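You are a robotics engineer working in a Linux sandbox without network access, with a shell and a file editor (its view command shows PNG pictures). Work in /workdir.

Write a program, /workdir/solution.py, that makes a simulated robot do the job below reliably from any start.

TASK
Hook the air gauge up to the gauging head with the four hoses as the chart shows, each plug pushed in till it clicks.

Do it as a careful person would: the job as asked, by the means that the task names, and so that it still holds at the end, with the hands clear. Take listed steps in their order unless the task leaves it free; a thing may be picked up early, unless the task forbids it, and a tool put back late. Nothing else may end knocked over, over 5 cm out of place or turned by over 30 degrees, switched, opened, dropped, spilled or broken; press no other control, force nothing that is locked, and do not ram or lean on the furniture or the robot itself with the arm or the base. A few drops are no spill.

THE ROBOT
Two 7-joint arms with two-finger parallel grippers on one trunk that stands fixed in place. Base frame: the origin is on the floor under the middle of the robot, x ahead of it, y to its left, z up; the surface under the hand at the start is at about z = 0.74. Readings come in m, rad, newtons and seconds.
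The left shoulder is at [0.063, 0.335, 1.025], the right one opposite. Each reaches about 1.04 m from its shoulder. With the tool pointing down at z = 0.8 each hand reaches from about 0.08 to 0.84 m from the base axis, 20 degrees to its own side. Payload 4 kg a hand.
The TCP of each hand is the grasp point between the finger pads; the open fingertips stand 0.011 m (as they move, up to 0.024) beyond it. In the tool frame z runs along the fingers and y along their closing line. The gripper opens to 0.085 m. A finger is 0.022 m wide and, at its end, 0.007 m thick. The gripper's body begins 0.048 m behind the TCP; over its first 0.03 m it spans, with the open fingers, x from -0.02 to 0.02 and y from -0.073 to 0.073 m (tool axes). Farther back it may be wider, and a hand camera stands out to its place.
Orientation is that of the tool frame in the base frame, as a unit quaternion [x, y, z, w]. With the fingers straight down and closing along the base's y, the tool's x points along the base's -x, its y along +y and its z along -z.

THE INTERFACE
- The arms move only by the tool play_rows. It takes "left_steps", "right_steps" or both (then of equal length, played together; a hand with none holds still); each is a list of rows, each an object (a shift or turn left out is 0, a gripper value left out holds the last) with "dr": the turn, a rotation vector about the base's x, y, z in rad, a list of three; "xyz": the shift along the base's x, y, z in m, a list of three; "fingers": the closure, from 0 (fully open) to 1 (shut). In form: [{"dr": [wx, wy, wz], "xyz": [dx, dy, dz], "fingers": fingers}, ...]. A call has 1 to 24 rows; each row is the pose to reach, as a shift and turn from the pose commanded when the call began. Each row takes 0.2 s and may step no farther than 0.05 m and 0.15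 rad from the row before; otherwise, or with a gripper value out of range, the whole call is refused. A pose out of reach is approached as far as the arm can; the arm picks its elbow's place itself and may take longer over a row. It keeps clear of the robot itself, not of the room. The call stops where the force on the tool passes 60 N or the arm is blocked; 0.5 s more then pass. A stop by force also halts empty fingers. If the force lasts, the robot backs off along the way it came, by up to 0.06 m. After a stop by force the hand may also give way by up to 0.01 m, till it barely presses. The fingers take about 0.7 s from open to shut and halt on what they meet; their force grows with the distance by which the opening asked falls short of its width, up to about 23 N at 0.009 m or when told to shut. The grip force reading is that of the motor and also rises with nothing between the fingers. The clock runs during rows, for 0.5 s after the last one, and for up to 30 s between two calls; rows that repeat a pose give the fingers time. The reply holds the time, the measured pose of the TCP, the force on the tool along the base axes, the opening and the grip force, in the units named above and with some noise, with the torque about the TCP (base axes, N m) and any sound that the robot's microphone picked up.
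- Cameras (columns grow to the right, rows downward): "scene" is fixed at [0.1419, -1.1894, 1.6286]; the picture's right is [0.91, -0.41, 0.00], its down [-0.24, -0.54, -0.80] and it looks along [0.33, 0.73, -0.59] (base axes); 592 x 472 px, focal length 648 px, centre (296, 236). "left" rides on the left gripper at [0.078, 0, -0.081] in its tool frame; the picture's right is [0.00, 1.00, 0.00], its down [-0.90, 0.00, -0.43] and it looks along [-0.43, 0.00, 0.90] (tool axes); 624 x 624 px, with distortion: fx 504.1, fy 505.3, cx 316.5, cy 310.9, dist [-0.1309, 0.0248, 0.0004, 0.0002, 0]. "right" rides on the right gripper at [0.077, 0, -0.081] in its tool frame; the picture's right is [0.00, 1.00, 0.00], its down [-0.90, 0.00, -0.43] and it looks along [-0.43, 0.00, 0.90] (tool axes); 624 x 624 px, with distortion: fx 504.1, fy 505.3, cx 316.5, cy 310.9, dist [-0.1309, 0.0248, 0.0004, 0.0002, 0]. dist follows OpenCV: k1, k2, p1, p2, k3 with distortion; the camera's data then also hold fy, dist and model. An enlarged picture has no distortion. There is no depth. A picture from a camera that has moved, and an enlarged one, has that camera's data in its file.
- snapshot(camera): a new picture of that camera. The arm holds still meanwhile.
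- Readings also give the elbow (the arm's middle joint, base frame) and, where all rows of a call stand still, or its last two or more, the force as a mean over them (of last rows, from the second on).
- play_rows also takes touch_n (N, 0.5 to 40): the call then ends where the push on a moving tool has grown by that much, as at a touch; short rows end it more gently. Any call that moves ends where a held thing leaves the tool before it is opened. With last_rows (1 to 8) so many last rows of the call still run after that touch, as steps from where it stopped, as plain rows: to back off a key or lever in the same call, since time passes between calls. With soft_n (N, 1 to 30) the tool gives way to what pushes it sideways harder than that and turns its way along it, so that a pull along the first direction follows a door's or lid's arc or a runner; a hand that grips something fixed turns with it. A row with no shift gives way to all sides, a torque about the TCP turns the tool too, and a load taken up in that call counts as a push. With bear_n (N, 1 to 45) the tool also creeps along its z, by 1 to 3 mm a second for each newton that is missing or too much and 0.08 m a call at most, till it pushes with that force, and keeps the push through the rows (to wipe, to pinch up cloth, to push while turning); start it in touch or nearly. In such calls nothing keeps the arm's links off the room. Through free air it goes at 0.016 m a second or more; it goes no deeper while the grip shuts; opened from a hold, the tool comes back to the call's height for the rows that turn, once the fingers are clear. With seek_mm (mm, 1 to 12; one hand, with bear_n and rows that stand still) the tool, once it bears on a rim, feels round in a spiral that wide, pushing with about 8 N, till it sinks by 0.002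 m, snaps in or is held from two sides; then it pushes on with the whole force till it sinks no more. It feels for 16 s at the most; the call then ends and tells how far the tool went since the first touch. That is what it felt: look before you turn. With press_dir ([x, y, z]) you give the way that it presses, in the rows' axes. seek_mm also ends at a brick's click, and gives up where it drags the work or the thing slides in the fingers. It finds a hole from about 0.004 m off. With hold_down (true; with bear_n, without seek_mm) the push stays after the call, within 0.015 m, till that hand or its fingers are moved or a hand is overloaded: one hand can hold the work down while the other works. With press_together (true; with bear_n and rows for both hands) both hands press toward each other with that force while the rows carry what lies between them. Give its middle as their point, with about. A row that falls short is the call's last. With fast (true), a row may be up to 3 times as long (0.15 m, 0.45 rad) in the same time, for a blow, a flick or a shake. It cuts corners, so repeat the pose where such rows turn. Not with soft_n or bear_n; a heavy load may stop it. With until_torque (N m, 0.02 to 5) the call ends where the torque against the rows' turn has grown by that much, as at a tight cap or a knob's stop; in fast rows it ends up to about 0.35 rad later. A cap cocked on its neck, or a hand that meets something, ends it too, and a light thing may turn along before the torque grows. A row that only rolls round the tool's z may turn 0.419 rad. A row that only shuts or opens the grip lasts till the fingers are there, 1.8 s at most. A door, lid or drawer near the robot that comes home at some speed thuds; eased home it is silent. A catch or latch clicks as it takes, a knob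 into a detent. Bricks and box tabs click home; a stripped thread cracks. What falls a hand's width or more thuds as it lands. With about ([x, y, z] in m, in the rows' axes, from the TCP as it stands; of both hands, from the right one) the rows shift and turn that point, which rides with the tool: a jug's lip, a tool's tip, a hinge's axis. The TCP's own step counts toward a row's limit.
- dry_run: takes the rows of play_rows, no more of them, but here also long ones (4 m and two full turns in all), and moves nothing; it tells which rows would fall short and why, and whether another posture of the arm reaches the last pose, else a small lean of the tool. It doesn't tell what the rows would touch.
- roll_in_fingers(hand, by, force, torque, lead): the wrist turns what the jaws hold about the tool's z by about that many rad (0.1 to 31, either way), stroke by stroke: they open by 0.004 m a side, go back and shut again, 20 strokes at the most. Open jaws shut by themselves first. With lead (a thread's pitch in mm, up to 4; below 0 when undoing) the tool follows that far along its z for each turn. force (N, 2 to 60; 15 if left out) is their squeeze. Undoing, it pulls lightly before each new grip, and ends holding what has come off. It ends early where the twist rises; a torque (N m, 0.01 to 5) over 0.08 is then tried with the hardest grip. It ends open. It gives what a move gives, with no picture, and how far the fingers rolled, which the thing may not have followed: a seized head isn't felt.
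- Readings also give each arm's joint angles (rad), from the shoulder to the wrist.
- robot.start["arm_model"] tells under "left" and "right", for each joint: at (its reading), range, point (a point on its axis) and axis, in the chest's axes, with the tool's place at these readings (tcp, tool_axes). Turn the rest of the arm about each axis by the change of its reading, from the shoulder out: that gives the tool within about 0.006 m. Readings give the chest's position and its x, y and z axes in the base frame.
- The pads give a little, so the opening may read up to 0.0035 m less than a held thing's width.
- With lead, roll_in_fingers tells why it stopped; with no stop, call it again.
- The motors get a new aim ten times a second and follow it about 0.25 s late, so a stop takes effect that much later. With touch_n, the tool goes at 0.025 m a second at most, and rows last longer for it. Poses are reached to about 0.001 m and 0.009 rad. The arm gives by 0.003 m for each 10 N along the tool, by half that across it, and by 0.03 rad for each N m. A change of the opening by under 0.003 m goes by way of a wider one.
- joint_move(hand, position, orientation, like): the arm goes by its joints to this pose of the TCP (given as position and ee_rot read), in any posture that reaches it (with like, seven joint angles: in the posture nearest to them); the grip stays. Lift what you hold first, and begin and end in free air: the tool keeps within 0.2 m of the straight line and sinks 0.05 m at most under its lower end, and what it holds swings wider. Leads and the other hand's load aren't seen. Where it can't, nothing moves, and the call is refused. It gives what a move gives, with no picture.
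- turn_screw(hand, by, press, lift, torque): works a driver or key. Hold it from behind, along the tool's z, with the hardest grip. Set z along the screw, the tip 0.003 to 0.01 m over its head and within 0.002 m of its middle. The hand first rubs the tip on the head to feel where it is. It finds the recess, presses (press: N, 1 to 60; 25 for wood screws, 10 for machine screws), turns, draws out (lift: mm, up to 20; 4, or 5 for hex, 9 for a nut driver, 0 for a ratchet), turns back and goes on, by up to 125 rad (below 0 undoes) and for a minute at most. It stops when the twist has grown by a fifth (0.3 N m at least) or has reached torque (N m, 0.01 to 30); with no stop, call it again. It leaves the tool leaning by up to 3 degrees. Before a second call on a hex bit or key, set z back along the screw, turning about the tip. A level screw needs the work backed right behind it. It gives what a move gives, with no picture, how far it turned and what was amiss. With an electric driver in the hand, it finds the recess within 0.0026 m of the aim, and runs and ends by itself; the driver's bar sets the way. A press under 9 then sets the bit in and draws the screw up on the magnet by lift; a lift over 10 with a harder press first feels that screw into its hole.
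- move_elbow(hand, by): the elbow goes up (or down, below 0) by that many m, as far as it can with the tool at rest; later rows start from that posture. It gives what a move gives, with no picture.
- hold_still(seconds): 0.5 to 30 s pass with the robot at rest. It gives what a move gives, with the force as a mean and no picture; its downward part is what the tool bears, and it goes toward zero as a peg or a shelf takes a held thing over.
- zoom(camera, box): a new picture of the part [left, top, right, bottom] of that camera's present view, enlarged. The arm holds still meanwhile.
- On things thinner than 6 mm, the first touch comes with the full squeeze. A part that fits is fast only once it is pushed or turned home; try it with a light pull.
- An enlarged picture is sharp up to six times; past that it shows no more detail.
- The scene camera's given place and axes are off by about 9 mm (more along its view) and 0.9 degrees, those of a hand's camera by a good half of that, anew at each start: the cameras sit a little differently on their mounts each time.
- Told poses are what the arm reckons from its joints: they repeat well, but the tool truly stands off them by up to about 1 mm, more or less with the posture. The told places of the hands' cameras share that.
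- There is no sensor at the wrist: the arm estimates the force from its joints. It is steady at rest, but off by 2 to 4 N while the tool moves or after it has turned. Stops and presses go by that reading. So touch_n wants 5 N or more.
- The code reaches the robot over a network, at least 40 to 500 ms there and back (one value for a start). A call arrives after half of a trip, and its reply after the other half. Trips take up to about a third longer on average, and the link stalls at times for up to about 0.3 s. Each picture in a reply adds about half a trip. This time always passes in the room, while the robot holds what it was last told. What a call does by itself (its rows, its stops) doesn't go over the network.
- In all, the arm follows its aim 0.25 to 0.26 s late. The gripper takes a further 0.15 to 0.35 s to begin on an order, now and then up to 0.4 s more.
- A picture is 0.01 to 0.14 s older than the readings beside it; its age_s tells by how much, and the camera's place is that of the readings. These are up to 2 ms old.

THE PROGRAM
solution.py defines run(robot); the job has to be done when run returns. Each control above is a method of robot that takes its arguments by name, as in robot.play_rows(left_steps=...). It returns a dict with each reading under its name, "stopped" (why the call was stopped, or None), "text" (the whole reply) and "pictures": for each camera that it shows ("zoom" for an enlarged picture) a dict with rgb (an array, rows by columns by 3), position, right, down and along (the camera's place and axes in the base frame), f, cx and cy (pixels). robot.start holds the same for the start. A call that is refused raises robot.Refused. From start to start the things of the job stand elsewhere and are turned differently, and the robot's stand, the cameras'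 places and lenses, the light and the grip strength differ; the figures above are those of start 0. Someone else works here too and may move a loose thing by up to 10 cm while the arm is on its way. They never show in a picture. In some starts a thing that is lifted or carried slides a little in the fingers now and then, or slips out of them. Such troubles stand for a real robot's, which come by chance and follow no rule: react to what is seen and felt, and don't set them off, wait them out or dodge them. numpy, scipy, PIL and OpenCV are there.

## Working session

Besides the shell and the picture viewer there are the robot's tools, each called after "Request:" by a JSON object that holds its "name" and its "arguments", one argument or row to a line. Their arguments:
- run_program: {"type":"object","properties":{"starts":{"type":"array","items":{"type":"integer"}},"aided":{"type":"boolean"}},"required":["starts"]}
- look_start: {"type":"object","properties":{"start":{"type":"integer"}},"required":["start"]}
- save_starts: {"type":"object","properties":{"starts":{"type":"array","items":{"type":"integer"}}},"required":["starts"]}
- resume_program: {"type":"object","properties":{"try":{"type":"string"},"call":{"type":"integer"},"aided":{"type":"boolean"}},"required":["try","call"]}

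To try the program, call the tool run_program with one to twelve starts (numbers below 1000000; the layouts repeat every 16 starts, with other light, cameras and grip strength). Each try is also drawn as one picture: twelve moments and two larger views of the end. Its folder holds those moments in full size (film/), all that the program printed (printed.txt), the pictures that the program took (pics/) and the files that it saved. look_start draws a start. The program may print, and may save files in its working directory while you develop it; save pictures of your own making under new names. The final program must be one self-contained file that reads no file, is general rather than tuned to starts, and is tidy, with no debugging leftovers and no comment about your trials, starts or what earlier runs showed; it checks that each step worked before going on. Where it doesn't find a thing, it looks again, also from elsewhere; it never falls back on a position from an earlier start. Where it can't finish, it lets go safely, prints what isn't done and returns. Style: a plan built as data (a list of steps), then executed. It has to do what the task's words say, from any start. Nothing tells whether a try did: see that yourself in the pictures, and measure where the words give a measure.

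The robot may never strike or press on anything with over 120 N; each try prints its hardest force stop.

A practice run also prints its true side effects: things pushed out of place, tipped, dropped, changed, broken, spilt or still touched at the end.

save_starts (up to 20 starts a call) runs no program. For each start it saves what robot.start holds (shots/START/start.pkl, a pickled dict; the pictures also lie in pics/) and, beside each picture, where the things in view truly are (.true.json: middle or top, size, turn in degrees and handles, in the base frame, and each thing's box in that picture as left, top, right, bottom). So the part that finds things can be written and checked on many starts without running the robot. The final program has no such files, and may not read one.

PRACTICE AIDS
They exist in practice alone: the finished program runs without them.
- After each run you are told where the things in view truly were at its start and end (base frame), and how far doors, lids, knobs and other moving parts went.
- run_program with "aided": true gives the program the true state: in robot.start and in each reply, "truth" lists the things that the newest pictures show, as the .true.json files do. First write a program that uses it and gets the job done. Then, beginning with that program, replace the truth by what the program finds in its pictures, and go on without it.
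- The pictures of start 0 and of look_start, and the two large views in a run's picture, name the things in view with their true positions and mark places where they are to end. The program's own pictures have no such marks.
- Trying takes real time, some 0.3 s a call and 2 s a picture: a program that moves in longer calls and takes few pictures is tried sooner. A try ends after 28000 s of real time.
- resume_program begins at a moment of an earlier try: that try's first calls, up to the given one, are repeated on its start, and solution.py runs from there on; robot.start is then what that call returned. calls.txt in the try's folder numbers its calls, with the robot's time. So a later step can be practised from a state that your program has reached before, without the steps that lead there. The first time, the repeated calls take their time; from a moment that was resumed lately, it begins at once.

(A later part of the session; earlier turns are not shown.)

```bash
cd /workdir; cat src/f_job.py; cat dev/proxy.py; cat dev/mk.sh
```

```text
Step = namedtuple("Step", "words action arguments")
Link = namedtuple("Link", "colour box index")  # a plug of this colour belongs in this port


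class Trouble(Exception):
    """A step could not be done."""


def describe(link):
    return f"{link.colour} hose into port {PORT_NAMES[link.box][link.index]} of the {link.box}"


def nominal_hold(colour):
    return Plug(colour, HELD_AT, tool_axes(0, LEAN).T, held=True)


def dragged(chain, by):
    """Where a limp chain of points comes to lie when its last point is drawn by that shift."""
    chain = np.array(chain)
    links = np.linalg.norm(np.diff(chain, axis=0), axis=1)
    for _ in range(12):
        chain[-1] += by / 12
        for k in reversed(range(len(links))):
            chain[k] = chain[k + 1] + links[k] * unit(chain[k] - chain[k + 1])
    return chain


class Job:
    def __init__(self, robot):
        self.arms = [Arm(robot, hand) for hand in SIDE]
        self.labels = {name: [[], [], [], []] for name in PORT_NAMES}
        self.chart = {}
        self.links, self.done = [], set()
        self.last_seen = {}

    def use(self, arm):
        """Clears the bench for this arm."""
        for other in self.arms:
            if other is not arm:
                other.park()
        return arm

    def arms_for(self, point):
        return sorted(self.arms, key=lambda arm: -arm.side * point[1])

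    # Getting to know the bench

    def get_ready(self, arm):
        position, axes = arm.pose
        arm.go((np.array([0.42, position[1], max(position[2], 1.1)]), axes), arm.rest, step=0.04)
        arm.park()
        if not arm.is_at(arm.rest):
            raise Trouble("the arm did not get to its place of rest")

    def survey(self, arm):
        """Finds both instruments, and calibrates the hand camera on their ports."""
        self.use(arm)
        views = []
        for x, y, lean in [(0.38, 0.12, 0.35), (0.38, -0.1, 0.35), (0.36, 0.2, 0.2), (0.36, -0.16, 0.2), (0.4, 0.0, 0.5),
                           (0.34, 0.04, 0.1), (0.42, 0.16, 0.55), (0.42, -0.12, 0.55)]:
            if len(arm.boxes) < 2 and arm.travel((np.array([x, y * arm.side, 0.98]), tool_axes(0, lean))):
                views.append(arm.look())
                arm.boxes = {**find_boxes(views[-1]), **arm.boxes}
        if len(arm.boxes) < 2:
            raise Trouble("the gauge and the head were not both found")
        gap = (arm.boxes["gauge"].port(3) + arm.boxes["head"].port(0)) / 2
        near = min(arm.boxes.values(), key=lambda box: -arm.side * box.middle[1]).middle
        for distance in (0.26, 0.31):
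            for target, yaw, lean, roll in [(gap, 0, 0, 0), (gap, 0.55, 0.3, 0), (gap, 0, 0.3, 0.35), (gap, 0, 0.65, 0),
                                            (gap, 0, 0.3, -0.35), (gap, -0.55, 0.3, 0), (near, 0, 0.25, 0)]:
                pose = aimed_at(target + 0.015 * UP, tool_axes(yaw, lean, roll), distance)
                if arm.fits(pose, FULL_OPENING, 0.03) and arm.travel(pose):
                    views.append(arm.look())
            for _ in range(2):
                arm.mount, arm.boxes, spread = adjust(views, arm.boxes, arm.mount)
            note('survey', len(views), arm.mount, spread, {n: (b.middle, round(b.yaw, 3)) for n, b in arm.boxes.items()})
            if spread < 0.0015:
                break
        else:
            raise Trouble("the hand camera could not be calibrated")
        for name, box in arm.boxes.items():
            self.labels[name] = [old + new for old, new in zip(self.labels[name], port_labels(views, box))]

    def study_chart(self):
        for arm in self.arms[::-1]:
            self.use(arm)
            for y, yaw, lean in [(0.3, 0, 0.75), (0.36, 0.15, 0.65), (0.2, 0.1, 0.8), (0.45, -0.2, 0.75), (0.3, 0.5, 0.75), (0.1, -0.3, 0.75)]:
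                if arm.travel((np.array([0.45, y * arm.side, 1.05]), tool_axes(yaw * arm.side, lean))):
                    reading = read_chart(arm.look(), self.labels)
                    note('chart', reading and (reading[0], reading[1].middle))
                    if reading:
                        self.chart = reading[0]
                        for each in self.arms:
                            each.boxes["chart"] = reading[1]
                        return
        raise Trouble("the chart could not be read")

    def look_out(self, arm, lookout):
        x, y, yaw = lookout
        pose = np.array([x, y * arm.side, 1.03]), tool_axes(yaw * arm.side, 0.1)
        return arm.look() if self.use(arm).fits(pose, arm.read("opening"), 0.02) and arm.travel(pose) else None

    def loose_plugs(self, arm, view, colour, least, near=None):
        """The plugs of that colour in the view, without those that are plugged in."""
        taken = [arm.boxes[link.box].port(link.index) - SHOULDER * arm.boxes[link.box].inward for link in self.done if link.colour == colour]
        return [plug for plug in lying_plugs(view, colour, near) if plug.agreement > least and all(
            np.linalg.norm(view.project(place) - view.project(plug.centre)) > 0.02 * view.scale(place) for place in taken)]

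    def order_hoses(self):
        """Hoses that lie on others come first, then those that lie before the ports; each with its nearer port first."""
        over = {colour: set() for colour in COLOURS}
        for arm in self.arms[::-1]:
            views = [view for view in (self.look_out(arm, lookout) for lookout in LOOKOUTS[:3]) if view]
            for view, colour in product(views, COLOURS):
                for plug in self.loose_plugs(arm, view, colour, 0.65):
                    over[colour] |= lying_over(views, plug)
                    self.last_seen[colour] = min(plug.centre, self.last_seen.get(colour, plug.centre), key=lambda p: abs(p[1]))
        boxes = self.arms[0].boxes
        front = (boxes["gauge"].middle + boxes["head"].middle) / 2 - [0.15, 0, 0]
        left = set(COLOURS)
        note('order', over, self.last_seen)
        while left:
            colour = min(sorted(left), key=lambda c: (len(over[c] & left), np.linalg.norm(self.last_seen.get(c, 9) - front)))
            left.remove(colour)
            self.links += sorted((Link(colour, *port) for port in self.chart[colour].items()),
                                 key=lambda link: abs((boxes[link.box].port(link.index) - self.last_seen.get(colour, front))[1]))

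    # Taking a plug

    def find(self, colour):
        """Loose plugs of that colour: looks first where one was last seen, then all over the bench."""
        hint = self.last_seen.get(colour, np.zeros(3))
        places = sorted(product(self.arms, LOOKOUTS), key=lambda place: (
            place[1][2] != 0, place[0].side * hint[1] < 0,
            np.hypot(place[1][0] + 0.08 - hint[0], place[1][1] * place[0].side - hint[1])))
        doubtful = []
        for arm, lookout in places:
            view = self.look_out(arm, lookout)
            plugs = self.loose_plugs(arm, view, colour, 0.45) if view else []
            note('find', arm.hand, lookout, [(p.centre, round(p.yaw, 2), round(p.agreement, 2)) for p in plugs])
            if any(plug.agreement > 0.65 for plug in plugs):
                return [plug for plug in plugs if plug.agreement > 0.65]
            doubtful += [plug for plug in plugs if arm.boxes["chart"].distance(plug.centre) > 0]
        if not doubtful:
            raise Trouble("no loose plug of that colour was found")
        return [max(doubtful, key=lambda plug: plug.agreement)]

    def look_again(self, arm, plug):
        """The view from here and that plug in it, if it is still about where it was."""
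        view = arm.look()
        plugs = self.loose_plugs(arm, view, plug.colour, 0.5, plug.centre)
        return view, min(plugs, key=lambda p: np.linalg.norm(p.centre - plug.centre), default=None)

    def best_roll(self, arm, link, held):
        """The roll about the plug with which this arm can push it home in that port, or None."""
        box, shape = arm.boxes[link.box], hand_shape(PLUG_OPENINGS[0])
        poses = {roll: at_port(box, box.port(link.index), held, 0, roll) for roll in np.arange(-0.6, 0.61, 0.05)}
        possible = [roll for roll, pose in poses.items() if arm.reaches(pose) and arm.clearance(pose, shape) > 0.0025
                    and arm.reaches((pose[0] - (STANDOFF + TIP) * box.inward, pose[1]))]
        return min(possible, default=None, key=lambda roll: abs(roll) + 12 * max(0, arm.stretch(poses[roll]) - 0.67)
                   + 60 * max(0, 0.008 - arm.clearance(poses[roll], shape)))

    def can_take(self, arm, plug, link):
        return arm.fits(on_bench(plug.centre, plug.yaw, LEAN), PLUG_OPENINGS[-1]) and \
            self.best_roll(arm, link, nominal_hold(link.colour)) is not None

    def grip(self, arm, pose, opening, radius):
        """From over the pose, comes down and shuts on a thing of that radius. If it gets none, it goes up again."""
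        arm.open_to(opening)
        if arm.go(raised(pose, arm.pose[0][2] - pose[0][2])) and arm.come_down(pose):
            arm.open_to(0)
            note('grip', arm.pose[0][2] - pose[0][2], arm.read('opening'), arm.read('grip_force'))
            if arm.holds(radius):
                return True
            arm.open_to(opening)
        note('grip failed', arm.pose[0][2] - pose[0][2])
        arm.go(raised(arm.pose, HOVER))
        return False

    def take(self, arm, plug):
        """Tries to take the plug; tells "held", "gone" (it no longer lies there) or "blocked"."""
        self.use(arm).open_to(PLUG_OPENINGS[0])
        for _ in range(3):
            pose = on_bench(plug.centre, plug.yaw, LEAN)
            if not arm.fits(pose, PLUG_OPENINGS[-1]) or not arm.travel(raised(pose, HOVER)):
                return "blocked"
            before, (view, plug) = plug, self.look_again(arm, plug)
            if plug is None:
                return "gone"
            note('hover', plug.centre, round(plug.yaw, 2), round(plug.agreement, 2))
            self.last_seen[plug.colour] = plug.centre
            if np.linalg.norm(plug.centre - before.centre) < 0.012 and plug.axis @ before.axis > 0.98:
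                break
        else:
            return "gone"
        pose = on_bench(plug.centre, plug.yaw, LEAN)
        for opening in PLUG_OPENINGS:
            if arm.fits(pose, opening) and finger_room(view, plug.centre, plug.yaw, PLUG_RADIUS, opening):
                if self.grip(arm, pose, opening, PLUG_RADIUS):
                    return "held"
                now = self.look_again(arm, plug)[1]
                return "blocked" if now and np.linalg.norm(now.centre - plug.centre) < 0.008 else "gone"
        return "blocked"

    def openness(self, arm, view, hose, plug):
        """From 0 to 1: how freely the plug could be taken if it lay there."""
        pose = on_bench(plug.centre, plug.yaw, LEAN)
        if not (arm.reaches(pose) and 0.36 < plug.centre[0] and abs(plug.centre[1]) < 0.54):
            return 0.0
        offsets = np.array(list(product(np.arange(-0.032, 0.033, 0.004), repeat=2)))
        points = at_height(plug.centre, BENCH_Z + HOSE_RADIUS) + np.c_[offsets, np.zeros(len(offsets))]
        foreign = clutter_at([view], points) & (np.linalg.norm(points[:, None] - hose, axis=2).min(1) > 0.012)
        room = np.linalg.norm(offsets[foreign], axis=1).min(initial=0.035 if view.shows(plug.centre) else 0.028)
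        return min(room / 0.035, arm.clearance(pose, hand_shape(PLUG_OPENINGS[0])) / 0.03)

    def plan_tug(self, arm, view, plug):
        """Where to grip the hose and where to draw it, so that its plug comes to lie in the open; or None."""
        hose = follow_hose([view], plug)
        own = np.vstack([at_height(plug.place([s, 0, 0]), hose[0, 2]) for s in (0.025, 0.012, 0, -0.012)] + [hose])
        anchors = [arm.boxes[link.box].port(link.index) for link in self.done if link.colour == plug.colour]
        grips = []
        for k in range(2, len(hose) - 1):
            yaw = np.arctan(np.tan(yaw_of(hose[k - 1] - hose[k + 1])))
            if arm.fits(on_bench(hose[k], yaw, 0), HOSE_OPENING, 0.008) and colour_at([view], hose[k - 1:k + 2], plug.colour).min() > 0.5 \
                    and finger_room(view, hose[k], yaw, HOSE_RADIUS + 0.001, HOSE_OPENING):
                grips.append((k, yaw))
        options = []
        for (k, yaw), way, length in product(grips[:7:3], np.arange(0, 6.28, np.pi / 6), (0.05, 0.09, 0.14, 0.2)):
            by = length * heading(way)
            if hose[k, 0] + by[0] < 0.31 or any(np.linalg.norm(hose[k] + by - anchor) > HOSE_LENGTH - 0.06 - 0.01 * k for anchor in anchors):
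                continue
            limp = dragged(np.vstack([own[2], hose[:k + 1]]), by)
            if_limp = self.openness(arm, view, own, level_plug(plug.colour, limp[0], yaw_of(limp[0] - limp[1])))
            for turn in (0, -0.7, 0.7):
                start, end = on_bench(hose[k], yaw, 0), raised(on_bench(hose[k] + by, yaw + turn, 0), 0.012)
                if all(arm.fits(pose, 0, 0.008) for pose in between([start, end], 0.05)):
                    spin = Rot.from_euler("z", turn).as_matrix()
                    if_stiff = self.openness(arm, view, own, plug.carried(hose[k] + by - spin @ hose[k], spin))
                    options.append((if_limp + if_stiff + min(if_limp, if_stiff) - 2 * length - 0.3 * abs(turn) - 0.02 * k, start, end, k, if_limp, if_stiff))
        best = max(options, key=lambda option: option[0], default=None)
        note('tug', len(hose), [g[0] for g in grips], best and (best[0], best[1][0], best[2][0], round(tool_yaw(best[2][1]) - tool_yaw(best[1][1]), 2), best[3:]))
        return best and best[1:3]

    def tug(self, plug):
        """Draws a plug that can't be taken where it lies into the open by its hose."""
        for arm, back in product(self.arms_for(plug.centre), (0.09, 0.03)):
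            pose = aimed_at(plug.centre - back * plug.axis, tool_axes(0, 0, 0.15 * arm.side), 0.34)
            pose = at_height(np.clip(pose[0], [0.36, -1, 0], [0.68, 1, 2]), 1.0), pose[1]
            if not (arm.fits(pose, PLUG_OPENINGS[0], 0.01) and self.use(arm).travel(pose)):
                continue
            view, now = self.look_again(arm, plug)
            plan = self.plan_tug(arm, view, now or plug)
            if plan and arm.travel(raised(plan[0], HOVER)):
                if self.grip(arm, plan[0], HOSE_OPENING, HOSE_RADIUS):
                    arm.go(raised(arm.pose, 0.012), plan[1], raised(plan[1], -0.008))
                    arm.open_to(HOSE_OPENING)
                    self.last_seen[plug.colour] = plug.centre + plan[1][0] - plan[0][0]
                    arm.go(raised(arm.pose, HOVER))
                return

    def fetch(self, link):
        """Gets a plug of the link's colour into a hand that can take it to the port, and returns that arm."""
        for _ in range(6):
            port = self.arms[0].boxes[link.box].port(link.index)
            plugs = sorted(self.find(link.colour), key=lambda plug: np.linalg.norm(plug.centre - port))
            outcome = "blocked"
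            for plug, arm in product(plugs, self.arms_for(plugs[0].centre)):
                if outcome == "blocked" and self.can_take(arm, plug, link):
                    outcome = self.take(arm, plug)
                    note('take', arm.hand, outcome)
                    if outcome == "held":
                        return arm
            if outcome == "blocked":
                self.tug(plugs[0])
        raise Trouble("the plug could not be taken")

    # Plugging in

    def push_home(self, arm, box, port, held):
        """With the plug lined up at the port or partly in it, pushes till it clicks. Tells whether it did."""
        def out():
            position, axes = arm.pose
            return box.inward @ (port - position - axes @ held.centre) - SHOULDER

        if out() > 0.007:
            arm.shift(box.inward, np.arange(0.002, out() - 0.003, 0.002), touch_n=12)
            note('enter', round(out(), 4), arm.read('ft_force'), bool(arm.reply['stopped']))
            if out() > 0.0105:
                return False
        for depth in (out() + 0.005, 0.004, 0.003, 0.003):
            if "snap" in (arm.reply.get("heard") or "") or -arm.read("ft_force") @ box.inward > 32:
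                break
            arm.shift(box.inward, np.linspace(0, depth, 7)[1:], touch_n=30)
            note('push', round(out(), 4), arm.read('ft_force'), arm.reply.get('heard'))
        return "snap" in (arm.reply.get("heard") or "")

    def let_go_at_port(self, arm):
        force = arm.read("ft_force")
        arm.shift(force / 3000, [0.5, 1])
        note('relax', arm.read('ft_force'))
        arm.open_to(PLUG_OPENINGS[0])
        position, axes = arm.pose
        arm.go((position - 0.045 * axes[:, 2], axes))

    def plug_in(self, arm, link):
        """Carries the held plug to its port and pushes it in. Tells whether it clicked."""
        box, held = arm.boxes[link.box], nominal_hold(link.colour)
        port, roll = box.port(link.index), self.best_roll(arm, link, held)
        waiting = STANDOFF + TIP - SHOULDER
        if not arm.travel(at_port(box, port, held, waiting, roll), trailing=True):
            return False
        for _ in range(5):
            if not arm.holds(PLUG_RADIUS):
                return False
            (position, axes), view = arm.pose, arm.look_at_fingertips()
            seen = held_plug(view, held.carried(position, axes))
            expected, held = held, seen.carried(-axes.T @ position, axes.T)
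            ring = locate_ring(view, box, link.index, size=0.0055, reach=0.006)
            port, roll = port if ring is None else ring, self.best_roll(arm, link, held)
            note('held', held.centre * 1000, round(np.degrees(np.arcsin((tool_axes(0, LEAN) @ held.axis)[2])), 1), round(seen.agreement, 2), None if ring is None else (ring - box.port(link.index)) * 1000, roll and round(roll, 2))
            if seen.agreement < 0.5 or roll is None or held.centre[2] > FINGERTIP + 0.001:
                return False
            if np.linalg.norm(held.centre - expected.centre) < 0.005 and held.axis @ expected.axis > 0.995:
                if not arm.go(at_port(box, port, held, TIP - SHOULDER + 0.003, roll), step=0.012):
                    return False
                if self.push_home(arm, box, port, held):
                    self.let_go_at_port(arm)
                    return True
                arm.shift(-box.inward, np.arange(0.004, 0.033, 0.004))
            if not arm.go(at_port(box, port, held, waiting, roll), step=0.012):
                return False
        return False

    def put_back(self, arm, pose):
        """Lays down what the hand still holds where it was taken, and lifts the open hand."""
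        if arm.read("opening") > 0.002:
            arm.travel(raised(pose, HOVER), trailing=True)
            arm.come_down(on_bench(arm.pose[0], 0, LEAN))
        arm.open_to(PLUG_OPENINGS[0])
        arm.go(raised(arm.pose, max(0.01, CARRY_Z - arm.pose[0][2])))

    def inspect(self, arm, link, view):
        """The plug in the link's port, and whether it is home."""
        plug, out = plug_in_port(view, link.colour, arm.boxes[link.box], link.index)
        note('inspect', link, plug and (round(out, 4), round(plug.agreement, 2)))
        return plug, plug is not None and out < 0.002

    def connect(self, link):
        for _ in range(4):
            arm = self.fetch(link)
            taken_at = arm.pose
            if self.plug_in(arm, link):
                if self.inspect(arm, link, arm.look())[0]:
                    self.done.add(link)
                    return
            else:
                self.put_back(arm, taken_at)
        raise Trouble("the plug did not click home")

    def check_all(self):
        for name in PORT_NAMES:
            arm = self.use(self.arms_for(self.arms[0].boxes[name].middle * 0 + [0, 1 if name == "gauge" else -1, 0])[0])
            box = arm.boxes[name]
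            arm.travel(aimed_at(box.middle - 0.02 * box.inward, tool_axes(box.yaw, 0.1), 0.25))
            view = arm.look()
            for link in self.links:
                if link.box == name:
                    self.inspect(arm, link, view)

    def finish(self):
        for arm in self.arms:
            arm.park()


def execute(plan):
    """Does the steps in turn and returns what is to be said about those that failed."""
    failures = []
    for step in plan:
        note('STEP', step.words)
        try:
            step.action(*step.arguments)
        except Trouble as trouble:
            failures.append(f"{step.words}: {trouble}")
    return failures


def run(robot):
    job = Job(robot)
    failures = execute([Step(f"get the {arm.hand} arm ready", job.get_ready, [arm]) for arm in job.arms]
                       + [Step(f"survey with the {arm.hand} camera", job.survey, [arm]) for arm in job.arms]
                       + [Step("read the chart", job.study_chart, []), Step("choose the order", job.order_hoses, [])])
    failures += execute([Step(describe(link), job.connect, [link]) for link in job.links]
                        + [Step("check", job.check_all, []), Step("finish", job.finish, [])])
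    print(failures)


import pickle, time
np.set_printoptions(suppress=True, precision=4, linewidth=250)
class Proxy:
    def __init__(s, robot):
        s.r=robot; s.start=robot.start; s.Refused=robot.Refused; s.log=[]; s.n=0; s.lines=[]; s.t=0
    def __getattr__(s, name):
        f=getattr(s.r,name)
        def call(**kw):
            r=f(**kw); s.n+=1; s.t=r.get('t',s.t)
            s.log.append((name,kw,r))
            if r.get('stopped') and 'as much as was asked' not in r['stopped']: note('!STOP', r['stopped'][:160])
            if r.get('heard') and r['heard']!='snap': note('!heard', r['heard'])
            if 'out of reach' in r['text']: note('!short', [l for l in r['text'].split('\n') if 'out of reach' in l][0][:170])
            return r
        return call
def note(*a):
    import re
    P.lines.append('[%d %.0f] '%(P.n,P.t)+re.sub(r'array|np\.float64','',' '.join(str(x) for x in a)))
_run=run
def run(robot):
    global P
    P=Proxy(robot)
    try: _run(P)
    finally:
        open('notes.txt','w').write('\n'.join(P.lines)+'\n')
        pickle.dump(P.log, open('log.pkl','wb'))
#!/bin/bash
cd /workdir; cat src/a_base.py src/b_ports.py src/c_plugs.py src/c2_chart.py src/d_arm.py src/f_job.py "$@" > solution.py; python -c "
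import solution"; rm -rf __pycache__
```

```bash
cd /workdir; cat src/b_ports.py src/c_plugs.py src/c2_chart.py
```

```text
def hue_and_saturation(rgb):
    hsv = cv2.cvtColor(np.float32(rgb).reshape(1, -1, 3), cv2.COLOR_RGB2HSV).reshape(rgb.shape)
    return hsv[..., 0], hsv[..., 1], hsv[..., 2]


def grey_gain(rgb):
    """Channel gains that take the colour cast out of a picture that shows mostly grey bench."""
    _, saturation, value = hue_and_saturation(rgb)
    grey = np.median(rgb[(saturation < 0.3) & (value > np.percentile(value, 35))], axis=0)
    return grey.mean() / grey


class Box:
    """An instrument (or the chart), placed by the middle of its row of ports and the heading into them."""

    def __init__(self, name, middle, yaw):
        self.name, self.middle, self.yaw = name, np.asarray(middle, float), yaw

    @property
    def inward(self):
        return heading(self.yaw)

    @property
    def leftward(self):
        return heading(self.yaw + np.pi / 2)

    def port(self, index):
        return self.middle + self.leftward * PORT_PITCH * (1.5 - index)

    def distance(self, points):
        """How far the nearest of the points is from it."""
        local = (points - at_height(self.middle, BENCH_Z)) @ np.array([self.inward, self.leftward, UP]).T
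        return min(np.linalg.norm(local - np.clip(local, low, high), axis=-1).min() for low, high in SOLIDS[self.name])


def ring_blobs(view):
    """Rough places of brass rings with a dark bore, each with the instrument that its surround tells."""
    smooth = cv2.GaussianBlur(view.rgb, (0, 0), 0.8)
    hue, saturation, value = hue_and_saturation(smooth)
    mask = ((hue > 20) & (hue < 75) & (saturation > 0.33) & (value > 25)).astype(np.uint8)
    found = []
    for contour in cv2.findContours(mask, cv2.RETR_EXTERNAL, cv2.CHAIN_APPROX_NONE)[0]:
        if len(contour) < 20:
            continue
        centre, size, angle = cv2.fitEllipse(contour)
        place = view.on_level(centre, BENCH_Z + PORT_HEIGHT)[0]
        width = max(size) / view.focal[0] * ((place - view.at) @ view.axes[:, 2])
        if not (0.013 < width < 0.026 and abs(cv2.contourArea(contour) / (np.pi * size[0] * size[1] / 4) - 1) < 0.12):
            continue
        turn = np.linspace(0, 2 * np.pi, 24, endpoint=False)
        rim = (np.c_[np.cos(turn), np.sin(turn)] * size / 2) @ Rot.from_euler("z", -angle, True).as_matrix()[:2, :2]
        bore, ring, face = np.median(view.sample(centre + np.multiply.outer([0.1, 0.7, 1.5], rim), smooth), axis=1)
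        if bore[0] < 0.75 * ring[0]:
            found.append(("head" if face[1] > 1.15 * face[0] and face[1] > 1.05 * face[2] else "gauge", place))
    return found


def find_boxes(view):
    """The instruments of which all four ports show."""
    blobs, boxes = ring_blobs(view), {}
    for name in ("gauge", "head"):
        points = sorted((p for n, p in blobs if n == name), key=lambda p: -p[1])
        for i, first in enumerate(points):
            for last in points[i + 3:]:
                row = [first + (last - first) * k / 3 for k in range(4)]
                if abs(np.linalg.norm(last - first) - 3 * PORT_PITCH) < 0.015 and all(
                        min(np.linalg.norm(p - q) for p in points) < 0.004 for q in row):
                    boxes[name] = Box(name, (first + last) / 2, yaw_of(first - last) - np.pi / 2)
    return boxes


def best_match(image, template):
    """Offset (pixels) of the template from the image's middle, and how well it fits there."""
    score = cv2.matchTemplate(np.float32(image), np.float32(template), cv2.TM_CCOEFF_NORMED)
    row, column = np.unravel_index(np.argmax(score), score.shape)
    if not (0 < row < score.shape[0] - 1 and 0 < column < score.shape[1] - 1):
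        return np.zeros(2), 0.0
    peak = [i + 0.5 * (a - c) / min(a - 2 * b + c, -1e-9) for i, (a, b, c) in
            ((column, score[row, column - 1:column + 2]), (row, score[row - 1:row + 2, column]))]
    return np.array(peak) - (np.array(score.shape[::-1]) - 1) / 2, float(score[row, column])


def locate_ring(view, box, index, size=0.0115, reach=0.012):
    """Where on the instrument's face the port shows, judged out to that size; or None if it is hidden."""
    step = 0.00025
    half = int(size / step)
    if not view.shows(box.port(index), 20):
        return None
    face = view.patch(box.port(index), -box.leftward, -UP, [half + int(reach / step)] * 2, step)
    radius = np.hypot(*np.mgrid[-half:half + 1, -half:half + 1]) * step
    template = cv2.GaussianBlur(np.float32((radius < RING_RADIUS) & (radius > BORE_RADIUS)), (0, 0), 2)
    offset, score = best_match(face[..., 0] - face[..., 2], template)
    return box.port(index) - step * (offset[0] * box.leftward + offset[1] * UP) if score > 0.85 else None


def ring_sightings(view, boxes):
    places = [(box.name, i, locate_ring(view, box, i)) for box in boxes.values() for i in range(4)]
    return [(name, i, view.project(place)) for name, i, place in places if place is not None]


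def adjust(views, boxes, mount):
    """Fits the camera's mounting error and the instruments' places to the rings seen in all views."""
    sightings = [ring_sightings(view, boxes) for view in views]
    names = list(boxes)
    start = np.concatenate([np.r_[boxes[n].middle[:2], boxes[n].yaw] for n in names])

    def unpack(x):
        places = (start + x[7:7 + len(start)]).reshape(-1, 3)
        return {n: Box(n, np.r_[p[:2], BENCH_Z + PORT_HEIGHT + x[6]], p[2]) for n, p in zip(names, places)}

    def misfit(x):
        fitted, slack = unpack(x), x[7 + len(start):].reshape(-1, 3)
        errors = [x[:3] / 0.006, x[3:6] / 0.01, x[6:7] / 0.001, x[7:7 + len(start)] / 0.1, slack.ravel() / 0.0004]
        for view, seen, shift in zip(views, sightings, slack):
            view.set_mount(x[:6])
            errors += [(view.project(fitted[n].port(i) + shift) - pixel) / 0.25 for n, i, pixel in seen]
        return np.concatenate(errors)

    fit = least_squares(misfit, np.r_[mount, np.zeros(1 + len(start) + 3 * len(views))],
                        x_scale=0.001, loss="soft_l1", f_scale=2.0)
    misfit(fit.x)
    spread = np.sqrt(np.diag(np.linalg.inv(fit.jac.T @ fit.jac))[:3]).max()
    return fit.x[:6], unpack(fit.x), spread


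def likeness(rgb, colour):
    """How much each pixel looks like that colour, from 0 to 1."""
    hue, saturation, value = hue_and_saturation(rgb)
    off = np.abs((hue - HUES[colour] + 180) % 360 - 180)
    return (np.clip((16 - off) / 6, 0, 1) * np.clip((saturation - 0.27) / 0.16, 0, 1)
            * np.clip((value - 14) / 12, 0, 1))


class Plug:
    """A plug's pose: the middle of its body, and axes (toward the tip, sideways, up) as columns."""

    def __init__(self, colour, centre, axes, held=False):
        self.colour, self.centre, self.axes, self.held = colour, np.asarray(centre, float), axes, held
        self.agreement = 0.0  # the share of its outline that the picture bore out

    @property
    def axis(self):
        return self.axes[:, 0]

    @property
    def yaw(self):
        return yaw_of(self.axis)

    def place(self, points):
        return self.centre + np.asarray(points) @ self.axes.T

    def moved(self, x):
        """Shifted along, sideways and up, then yawed and pitched by x."""
        return Plug(self.colour, self.place(x[:3]), self.axes @ Rot.from_euler("ZY", x[3:5]).as_matrix(), self.held)

    def carried(self, shift, turn):
        return Plug(self.colour, shift + turn @ self.centre, turn @ self.axes, self.held)


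def level_plug(colour, centre, yaw):
    return Plug(colour, centre, Rot.from_euler("z", yaw).as_matrix())


def probe_scores(view, colour, centres, axes):
    """For many poses at once: how well the colours round each agree with a plug's, up to 1."""
    toward = view.at - centres
    toward -= axes * np.sum(toward * axes, 1, keepdims=True)
    toward /= np.linalg.norm(toward, axis=1, keepdims=True)
    frames = np.stack([axes, np.cross(toward, axes), toward], 1)
    seen = {}
    for name, points in PROBES.items():
        rgb = view.sample(view.project(centres[:, None] + np.array(points) / 1000 @ frames))
        seen[name] = likeness(rgb, "brass" if name == "brass" else colour).mean(1)
    return (0.4 * seen["body"] + 0.3 * seen["brass"] + 0.3 * seen["hose"]) * seen["body"] \
        - 0.5 * seen["beside"] - 0.2 * seen["ahead"]


def outline(view, plug):
    """Points of the plug's visible edges (plug frame), their outward picture normals, and which are brass."""
    turn = np.linspace(0, 2 * np.pi, 48, endpoint=False)
    camera_along = (view.at - plug.centre) @ plug.axis
    nearest_first = sorted(PLUG_PARTS, key=lambda p: max(p[1][0][0] - camera_along, camera_along - p[1][-1][0]))
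    scale = view.scale(plug.centre)
    covers, points, normals, brass = [], [], [], []
    for material, profile in nearest_first:
        model = np.vstack([np.c_[np.full(len(turn), s), r * np.cos(turn), r * np.sin(turn)] for s, r in profile])
        pixels = view.project(plug.place(model)).astype(np.float32)
        hull = cv2.convexHull(pixels, returnPoints=False).ravel()
        loop = np.r_[hull, hull[0]]
        run = np.r_[0, np.cumsum(np.linalg.norm(np.diff(pixels[loop], axis=0), axis=1))]
        for at in np.arange(0, run[-1], 0.0008 * scale) if material != "hose" else ():
            k = np.searchsorted(run, at, "right") - 1
            a, b, part = loop[k], loop[k + 1], (at - run[k]) / (run[k + 1] - run[k])
            pixel, point = pixels[a] + part * (pixels[b] - pixels[a]), model[a] + part * (model[b] - model[a])
            padded = plug.held and abs(point[1]) > 0.006 and -0.011 < point[0] < 0.010
            if not padded and all(cv2.pointPolygonTest(c, pixel.tolist(), True) < -0.0004 * scale for c in covers):
                normal = unit((pixels[b] - pixels[a])[::-1] * [1, -1])
                points.append(point)
                normals.append(normal * np.sign(normal @ (pixel - pixels[hull].mean(0))))
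                brass.append(material == "brass")
        covers.append(pixels[hull])
    return np.array(points), np.array(normals), np.array(brass)


def find_edges(view, plug, reach):
    """Looks along each outline normal, up to reach (m), for the edge where the part's colour ends."""
    points, normals, brass = outline(view, plug)
    pixels, scale = view.project(plug.place(points)), view.scale(plug.centre)
    step, gap = max(0.5, 0.00012 * scale), 4
    count = max(3, int(reach * scale / step))
    offsets = np.arange(-count - gap, count + gap + 1) * step
    rgb = cv2.GaussianBlur(view.sample(pixels[:, None] + offsets[:, None] * normals[:, None]), (7, 1), 1.2)
    alike = np.where(brass[:, None], likeness(rgb, "brass"), likeness(rgb, plug.colour))
    inside, outside = alike[:, :-2 * gap], alike[:, 2 * gap:]
    ends = np.clip(inside - outside, 0, 0.5) + 0.35 * np.minimum(inside, outside) * (plug.colour == "yellow")
    chroma = rgb - rgb.mean(2, keepdims=True)
    slope = np.linalg.norm(np.gradient(chroma, axis=1), axis=2)[:, gap:-gap]
    rows = np.arange(len(points))
    best = np.clip(np.argmax(slope * ends, 1), 1, 2 * count - 1)
    a, b, c = slope[rows, best - 1], slope[rows, best], slope[rows, best + 1]
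    offset = (best - count + np.clip(0.5 * (a - c) / np.minimum(a - 2 * b + c, -1e-6), -1, 1)) * step
    found = (ends[rows, best] > 0.3) & (np.abs(offset) < (count - 0.5) * step)
    return points[found], normals[found], (pixels + offset[:, None] * normals)[found], step, len(points)


def fit_plug(view, guess, slack):
    """Refines a plug's pose on its edges. slack: how far each of Plug.moved's numbers may be off."""
    x = np.zeros(6)
    for reach in (0.002, 0.0015, 0.001, 0.0008, 0.0006):
        points, normals, pixels, step, total = find_edges(view, guess.moved(x), reach)

        def misfit(y):
            across = np.sum((view.project(guess.moved(y).place(points)) - pixels) * normals, 1)
            return np.r_[(across - EDGE_INSET - y[5]) / step, y / np.r_[slack, 0.2]]

        def loss(z):
            robust = np.arange(len(z)) < len(points)
            return np.where(robust, [np.log1p(z), 1 / (1 + z), -1 / (1 + z) ** 2], [z, 1 + 0 * z, 0 * z])

        fit = least_squares(misfit, x, x_scale=[1e-3] * 3 + [0.05] * 2 + [1], loss=loss, f_scale=reach / 0.0005)
        x = fit.x
    plug = guess.moved(x)
    plug.agreement = np.sum(np.abs(fit.fun[:len(points)]) < 2) / total
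    return plug


def held_plug(view, expected):
    """The plug between the fingers, wherever it has slid from where it is expected."""
    shifts = np.stack(np.meshgrid(np.arange(-14, 14.1, 0.7), [-0.7, 0, 0.7], np.arange(-4, 7, 2)), -1).reshape(-1, 3) / 1000
    margin, rough = 0.0006 * view.scale(expected.centre), []
    for pitch in np.radians(np.arange(-24, 37, 4)):
        plug = expected.moved(np.array([0, 0, 0, 0, pitch]))
        points, normals, brass = outline(view, plug)
        pixels = view.project(plug.place(points) + (shifts @ expected.axes.T)[:, None])
        inside, outside = (np.where(brass, likeness(rgb, "brass"), likeness(rgb, plug.colour))
                           for rgb in (view.sample(pixels - margin * normals), view.sample(pixels + margin * normals)))
        scores = (inside - outside).mean(1)
        rough.append((scores.max(), expected.moved(np.r_[shifts[np.argmax(scores)], 0, pitch])))
    guesses = [expected] + [plug for _, plug in sorted(rough, key=lambda r: -r[0])[:3]]
    return max((fit_plug(view, guess, [0.005, 0.002, 0.003, 0.01, 0.1]) for guess in guesses), key=lambda p: p.agreement)


def lying_plugs(view, colour, near=None):
    """Plugs of that colour that lie on or just over the bench, the clearest first."""
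    level = BENCH_Z + PLUG_RADIUS
    middle, half = (np.r_[near[:2], level], 130) if near is not None else (np.r_[view.at[0] + 0.15, view.at[1], level], 420)
    plan = view.patch(middle, np.array([1.0, 0, 0]), np.array([0, 1.0, 0]), (half, half), 0.001)
    mask = (likeness(cv2.GaussianBlur(plan, (0, 0), 0.8), colour) > 0.5).astype(np.uint8)
    count, _, stats, spots = cv2.connectedComponentsWithStats(
        (cv2.distanceTransform(mask, cv2.DIST_L2, 5) > 4.6).astype(np.uint8))
    yaws, along, aside = (g.ravel() for g in np.meshgrid(np.radians(np.arange(0, 360, 6)),
                                                         np.arange(-10, 11, 2) / 1000, np.arange(-3, 4, 1.5) / 1000))
    axes = np.c_[np.cos(yaws), np.sin(yaws), 0 * yaws]
    shifts = along[:, None] * axes + aside[:, None] * np.cross(UP, axes)
    rough = []
    for label in range(1, count):
        area = stats[label, cv2.CC_STAT_AREA]
        if not 12 < area < 1200:
            continue
        centres = middle + np.r_[spots[label] - half, 0] / 1000 + shifts
        scores = probe_scores(view, colour, centres, axes)
        best = np.argmax(scores)
        if scores[best] > 0.45:
            ties = (scores > scores[best] - 0.02) & (axes @ axes[best] > 0.9)
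            rough.append((scores[best], level_plug(colour, centres[ties].mean(0), yaw_of(axes[ties].mean(0)))))
    plugs = []
    for _, guess in sorted(rough, key=lambda r: -r[0]):
        plug = max((fit_plug(view, guess.moved(np.r_[ahead, np.zeros(4)]), [0.01, 0.01, 0.001, 0.1, 0.02])
                    for ahead in (0, 0.004)), key=lambda p: p.agreement)
        if plug.agreement > 0.35 and all(np.linalg.norm(plug.centre - p.centre) > 0.01 for p in plugs):
            plugs.append(plug)
    return plugs


def plug_in_port(view, colour, box, index):
    """The plug of that colour that sits in the port and how far it stands out from home; or (None, None)."""
    home = level_plug(colour, box.port(index) - SHOULDER * box.inward, box.yaw)
    plug = max((fit_plug(view, home.moved(np.r_[-out, np.zeros(4)]), [0.005, 0.001, 0.0005, 0.02, 0.02])
                for out in (0, 0.003, 0.006, 0.009)), key=lambda p: p.agreement)
    along, aside, up = home.axes.T @ (plug.centre - home.centre)
    return (plug, -along) if plug.agreement > 0.45 and np.hypot(aside, up) < 0.004 else (None, None)


def colour_at(views, points, colour):
    return np.max([likeness(view.sample(view.project(points)), colour) for view in views], 0)


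def clutter_at(views, points):
    """Whether any hose or plug shows at each of the points."""
    return np.max([colour_at(views, points, colour) for colour in COLOURS], 0) > 0.5


def follow_hose(views, plug, count=28):
    """Points on the hose, a centimetre apart, from the plug's end on."""
    points, yaw = [at_height(plug.place([-0.026, 0, 0]), BENCH_Z + HOSE_RADIUS)], plug.yaw + np.pi
    turns = np.radians(np.arange(-36, 37, 2))
    while len(points) < count:
        ways = np.array([heading(yaw + turn) for turn in turns])
        feelers = points[-1] + ways[:, None, None] * np.arange(0.006, 0.021, 0.002)[:, None, None] \
            + np.cross(UP, ways)[:, None, None] * np.array([[-0.0018], [0], [0.0018]])
        scores = colour_at(views, feelers, plug.colour).mean((1, 2)) + 0.4 * clutter_at(views, feelers).mean((1, 2))
        best = np.argmax(scores - 0.3 * turns ** 2)
        if scores[best] < 0.3:
            break
        yaw += turns[best]
        points.append(points[-1] + 0.01 * heading(yaw))
    return np.array(points)


def lying_over(views, plug):
    """The colours of the hoses that cross over this plug's half of its own hose."""
    hose = follow_hose(views, plug)
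    points = np.linspace(hose[:-1], hose[1:], 8).reshape(-1, 3) if len(hose) > 1 else hose
    hidden = colour_at(views, points, plug.colour) < 0.3
    return {c for c in COLOURS if c != plug.colour and np.sum(hidden & (colour_at(views, points, c) > 0.7)) >= 2}


def finger_room(view, centre, yaw, radius, opening):
    """Whether fingers with that opening can come down round a thing of that radius and shut on it alone."""
    aside = np.arange(radius + 0.0022, opening / 2 + 0.0085, 0.001)
    along, aside = np.meshgrid(np.arange(-0.014, 0.0181, 0.002), np.r_[-aside, aside])
    points = at_height(centre, BENCH_Z + HOSE_RADIUS) + along[..., None] * heading(yaw) + aside[..., None] * heading(yaw + np.pi / 2)
    return view.shows(points).all() and clutter_at([view], points).sum() < 8


def glyph(ink):
    """The blot nearest to the patch's middle that is clear of its border, at a standard size; or None."""
    count, labels, stats, spots = cv2.connectedComponentsWithStats(np.uint8(ink > np.mean(np.percentile(ink, [20, 95]))))
    size = np.array(ink.shape[::-1])
    inner = [k for k in range(1, count) if np.all(stats[k, :2] > 0) and np.all(stats[k, :2] + stats[k, 2:4] < size)
             and 0.35 < stats[k, 3] / size[1] < 0.8]
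    if not inner:
        return None
    label = min(inner, key=lambda k: np.linalg.norm(spots[k] - size / 2))
    left, top, width, height = stats[label, :4]
    shape = cv2.resize(np.float32(labels[top:top + height, left:left + width] == label), (20, 28), interpolation=cv2.INTER_AREA)
    return unit(cv2.GaussianBlur(shape, (0, 0), 1).ravel() - shape.mean())


def port_labels(views, box):
    """For each port, the label over it as each of the views shows it."""
    glyphs = [[glyph(view.patch(box.port(i) + LABEL_HEIGHT * UP, -box.leftward, -UP, (36, 38), 0.0005).min(2))
               for view in views] for i in range(4)]
    return [[g for g in seen if g is not None] for seen in glyphs]


def chart_bar(image, colour):
    """The left and right end of that colour's bar on white paper, or None."""
    _, saturation, value = hue_and_saturation(image)
    paper = (saturation < 0.25) & (value > 0.7 * np.percentile(value, 97))
    count, labels, stats, _ = cv2.connectedComponentsWithStats(np.uint8(likeness(image, colour) > 0.5))
    for label in 1 + np.argsort(-stats[1:, cv2.CC_STAT_AREA])[:6]:
        part = np.uint8(labels == label)
        points = np.argwhere(part)[:, ::-1]
        if len(points) < 150:
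            break
        spread, axes = np.linalg.eigh(np.cov(points.T))
        round_it = cv2.dilate(part, np.ones((9, 9))) > cv2.dilate(part, np.ones((5, 5)))
        if 8 < np.sqrt(spread[1] / spread[0]) < 40 and len(points) > 10.5 * np.sqrt(spread.prod()) and paper[round_it].mean() > 0.6:
            along = axes[:, 1] * np.sign(axes[0, 1])
            return points.mean(0) + np.outer(np.percentile((points - points.mean(0)) @ along, [0.3, 99.7]), along)
    return None


def read_chart(view, labels):
    """Each colour's port on the gauge and on the head, and the chart's stand; or None if it isn't all legible."""
    half, across, down = 330, -view.axes[:, 0] / view.focal[0], -view.axes[:, 1] / view.focal[0]
    image = view.patch(view.at + view.axes[:, 2], across, down, (half, half), 1.0)
    bars = {colour: chart_bar(image, colour) for colour in COLOURS}
    if any(bar is None for bar in bars.values()):
        return None
    rows = sorted(COLOURS, key=lambda colour: bars[colour][:, 1].mean())
    sheet = np.array([(BAR_LENGTH * end, row) for row in range(4) for end in (0, 1)], float)
    to_image = cv2.findHomography(sheet, np.vstack([bars[colour] for colour in rows]))[0]
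    square = np.stack(np.meshgrid(*[np.linspace(-0.4, 0.4, 64)] * 2), -1)
    chart = {colour: {} for colour in rows}
    for name, column in (("gauge", -CIRCLE_RADIUS), ("head", BAR_LENGTH + CIRCLE_RADIUS)):
        marks = [glyph(-view.sample(cv2.perspectiveTransform(square + (column, row), to_image), image).max(2)) for row in range(4)]
        if any(mark is None for mark in marks):
            return None
        match = np.array([[max((mark @ label for label in seen), default=0) for seen in labels[name]] for mark in marks])
        for row, port in zip(*linear_sum_assignment(-match)):
            if match[row, port] < 0.8 or port != np.argmax(match[row]):
                return None
            chart[rows[row]][name] = int(port)
    foot = cv2.perspectiveTransform(np.array([[(0, SHEET_FOOT), (BAR_LENGTH, SHEET_FOOT)]]), to_image)[0]
    left, right = view.on_level(view.project(view.at + view.axes[:, 2] + (foot - half) @ [across, down]), BENCH_Z)
    return chart, Box("chart", (left + right) / 2, yaw_of(left - right) - np.pi / 2)
```

```bash
cd /workdir; ls runs/009_start7 runs/009_start7/film; cat runs/009_start0/notes.txt | cut -c1-200 | grep -v -e relax -e enter -e hover | head -90
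```

```text
runs/009_start7:
calls.txt
film
film.png
log.pkl
notes.txt
pics
printed.txt
solution.py

runs/009_start7/film:
00_0s.png
01_46s.png
02_68s.png
03_93s.png
04_123s.png
05_156s.png
06_184s.png
07_233s.png
08_291s.png
09_367s.png
10_457s.png
11_540s.png
[0 0] STEP get the left arm ready
[2 18] STEP get the right arm ready
[4 32] STEP survey with the left camera
[25 58] survey 9 [-0.0023  0.0081  0.0039  0.0123  0.0044 -0.009 ] 0.0005646856005958386 {'head': (([ 0.5525, -0.165 ,  0.78  ]), (-0.188)), 'gauge': (([0.5308, 0.069 , 0.78  ]), (-0.046))}
[25 58] STEP survey with the right camera
[52 100] survey 9 [ 0.0056  0.0003  0.0089 -0.0067 -0.0043 -0.0012] 0.0005682845488452398 {'gauge': (([0.5328, 0.068 , 0.7798]), (-0.049)), 'head': (([ 0.5539, -0.166 ,  0.7798]), (-0.191))}
[52 100] STEP read the chart
[54 104] chart None
[57 107] chart None
[59 110] chart None
[64 120] chart ({'red': {'gauge': 0, 'head': 2}, 'blue': {'gauge': 1, 'head': 0}, 'yellow': {'gauge': 2, 'head': 3}, 'green': {'gauge': 3, 'head': 1}}, ([ 0.7998, -0.3648,  0.74  ]))
[64 120] STEP choose the order
[84 150] order {'red': set(), 'yellow': set(), 'green': set(), 'blue': {'yellow'}} {'red': ([ 0.6889, -0.3302,  0.7472]), 'green': ([ 0.4928, -0.4448,  0.7471]), 'yellow': ([0.492 , 0.2264, 0.7474]), 
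[84 150] STEP yellow hose into port 3 of the gauge
[87 155] find left (0.38, 0.12, 0.0) [(([0.492 , 0.2266, 0.7474]), (0.23), (0.95)), (([0.4778, 0.2901, 0.7473]), (0.24), (0.94))]
[96 171] grip 0.0007619494430252116 0.014 22.6
[96 171] take left held
[99 174] held [-3.2777  0.1491 20.6747] 0.6 0.8 [0.0103 0.2246 0.006 ] 0.0
[102 181] push -0.0004 [-14.    5.1   3.5] snap
[106 185] inspect Link(colour='yellow', box='gauge', index=2) ((0.0003), (0.85))
[106 185] STEP yellow hose into port D of the head
[109 189] find left (0.38, 0.12, 0.0) [(([0.4781, 0.2874, 0.7473]), (0.53), (0.95))]
[113 193] take left blocked
[123 210] take right blocked
[132 226] tug 28 [7, 8, 9, 10, 11, 12, 13, 14, 15, 16, 17, 18, 19, 20, 21, 22, 23, 24, 25, 26] ((2.5799999999999996), ([0.3957, 0.2327, 0.7635]), ([0.3257, 0.1115, 0.7755]), (0.0), (7, (1.0), (1.0)))
[140 244] grip 0.0017000000000000348 0.0043 22.7
[147 255] find left (0.38, 0.12, 0.0) [(([0.4051, 0.1798, 0.7473]), (0.71), (0.98))]
[156 270] grip 0.0008619494430252006 0.014 23.1
[156 270] take left held
[160 276] held [-3.5488 -0.0124 21.7805] 0.2 0.88 [-0.0095 -0.0499  0.1144] 0.0
[163 282] push -0.0007 [-9.9  6.8  2.4] snap
[167 286] inspect Link(colour='yellow', box='head', index=3) ((-0.0003), (0.88))
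[167 286] STEP green hose into port B of the head
[175 300] find right (0.38, 0.4, 0.0) [(([ 0.5223, -0.5017,  0.7471]), (0.47), (0.98)), (([ 0.4929, -0.4446,  0.7472]), (0.47), (0.96))]
[184 315] grip 0.0013619494430252566 0.014 23.3
[184 315] take right held
[188 321] held [-3.9832  0.3323 21.7306] 0.7 0.88 [0.0359 0.1856 0.1265] 0.0
[191 327] push -0.0008 [-13.3   1.1   3.7] snap
[195 331] inspect Link(colour='green', box='head', index=1) ((-0.0004), (0.86))
[195 331] STEP green hose into port 4 of the gauge
[198 336] find right (0.38, 0.4, 0.0) [(([ 0.4858, -0.4025,  0.7468]), (-0.87), (0.99))]
[207 350] grip 0.0015619494430252345 0.014 22.8
[207 350] take right held
[211 356] held [-3.9611 -0.0246 21.9717] 0.3 0.85 [0.0072 0.1472 0.2409] 0.0
[214 362] push -0.0004 [-11.2  -1.4   3.8] snap
[218 366] inspect Link(colour='green', box='gauge', index=3) ((0.0001), (0.88))
[218 366] STEP red hose into port C of the head
[222 373] find right (0.6, 0.44, 0.0) [(([ 0.6705, -0.3917,  0.7476]), (-0.3), (0.98)), (([ 0.6894, -0.3304,  0.7474]), (-0.29), (0.98))]
[230 387] grip 0.0017619494430252125 0.014 22.8
[230 387] take right held
[234 392] held [-3.1694  0.1648 21.857 ] 0.6 0.88 [0.0176 0.0912 0.0734] 0.0
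[237 398] push -0.0004 [-10.9  -0.3   2.8] snap
[241 402] inspect Link(colour='red', box='head', index=2) ((0.0002), (0.88))
[241 402] STEP red hose into port 1 of the gauge
[244 407] find right (0.6, 0.44, 0.0) []
[246 410] find right (0.38, 0.4, 0.0) [(([ 0.485 , -0.2639,  0.7471]), (-0.78), (0.98))]
[256 427] grip 0.0014619494430252455 0.014 22.6
[256 427] take right held
[260 432] held [-3.2008  0.3327 21.5817] 0.8 0.88 [ 0.0101  0.2068 -0.2928] 0.0
[263 438] push 0.0004 [-13.9  -5.    2.2] snap
[267 443] inspect Link(colour='red', box='gauge', index=0) ((0.0012), (0.88))
[267 443] STEP blue hose into port 2 of the gauge
[275 458] find left (0.6, 0.44, 0.0) [(([0.641 , 0.318 , 0.7473]), (0.27), (0.99)), (([0.6239, 0.3796, 0.7476]), (0.27), (0.98))]
[285 474] grip 0.0009619494430251896 0.014 23.0
[285 474] take left held
[289 480] held [-4.388   0.1053 21.3046] 0.8 0.86 [ 0.0118  0.2577 -0.2756] 0.0
[292 485] push 0.0032 [-19.    3.8   5.2] None
[293 487] push 0.0005 [-21.    3.9   5.9] None
[294 489] push -0.0026 [-22.1   4.8   6.4] None
[295 491] push -0.0057 [-20.7   4.5   6.8] None
[298 495] held [ 5.4013  0.1708 20.8178] 4.2 0.82 [ 0.0114  0.2487 -0.3098] None
[307 513] find left (0.6, 0.44, 0.0) [(([0.6339, 0.3182, 0.7474]), (0.48), (0.98)), (([0.5755, 0.3927, 0.7482]), (0.71), (0.98))]
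[316 527] grip 0.0007619494430252116 0.014 22.5
[316 527] take left held
[320 532] held [-3.8458 -0.0603 20.3643] 0.8 0.85 [0.0092 0.2022 0.0855] 0.0
[323 539] push -0.0002 [-13.2   1.9   3.2] snap
[327 543] inspect Link(colour='blue', box='gauge', index=1) ((0.0011), (0.86))
[327 543] STEP blue hose into port A of the head
[330 548] find left (0.6, 0.44, 0.0) []
[332 552] find left (0.38, 0.4, 0.0) [(([0.5053, 0.3335, 0.7474]), (0.57), (0.97))]
[342 568] grip 0.0009619494430251896 0.014 22.7
[342 568] take left held
[346 573] held [-3.3972 -0.0529 20.7887] 0.6 0.84 [ 0.0173  0.091  -0.2453] 0.2
[349 579] push 0.0 [-13.7   6.    3.1] snap
[353 584] inspect Link(colour='blue', box='head', index=0) ((0.0005), (0.86))
[353 584] STEP check
[355 587] inspect Link(colour='yellow', box='gauge', index=2) ((0.0004), (0.79))
[355 587] inspect Link(colour='green', box='gauge', index=3) ((0.0004), (0.83))
[355 587] inspect Link(colour='red', box='gauge', index=0) ((0.0006), (0.83))
[355 587] inspect Link(colour='blue', box='gauge', index=1) ((0.0008), (0.83))
```

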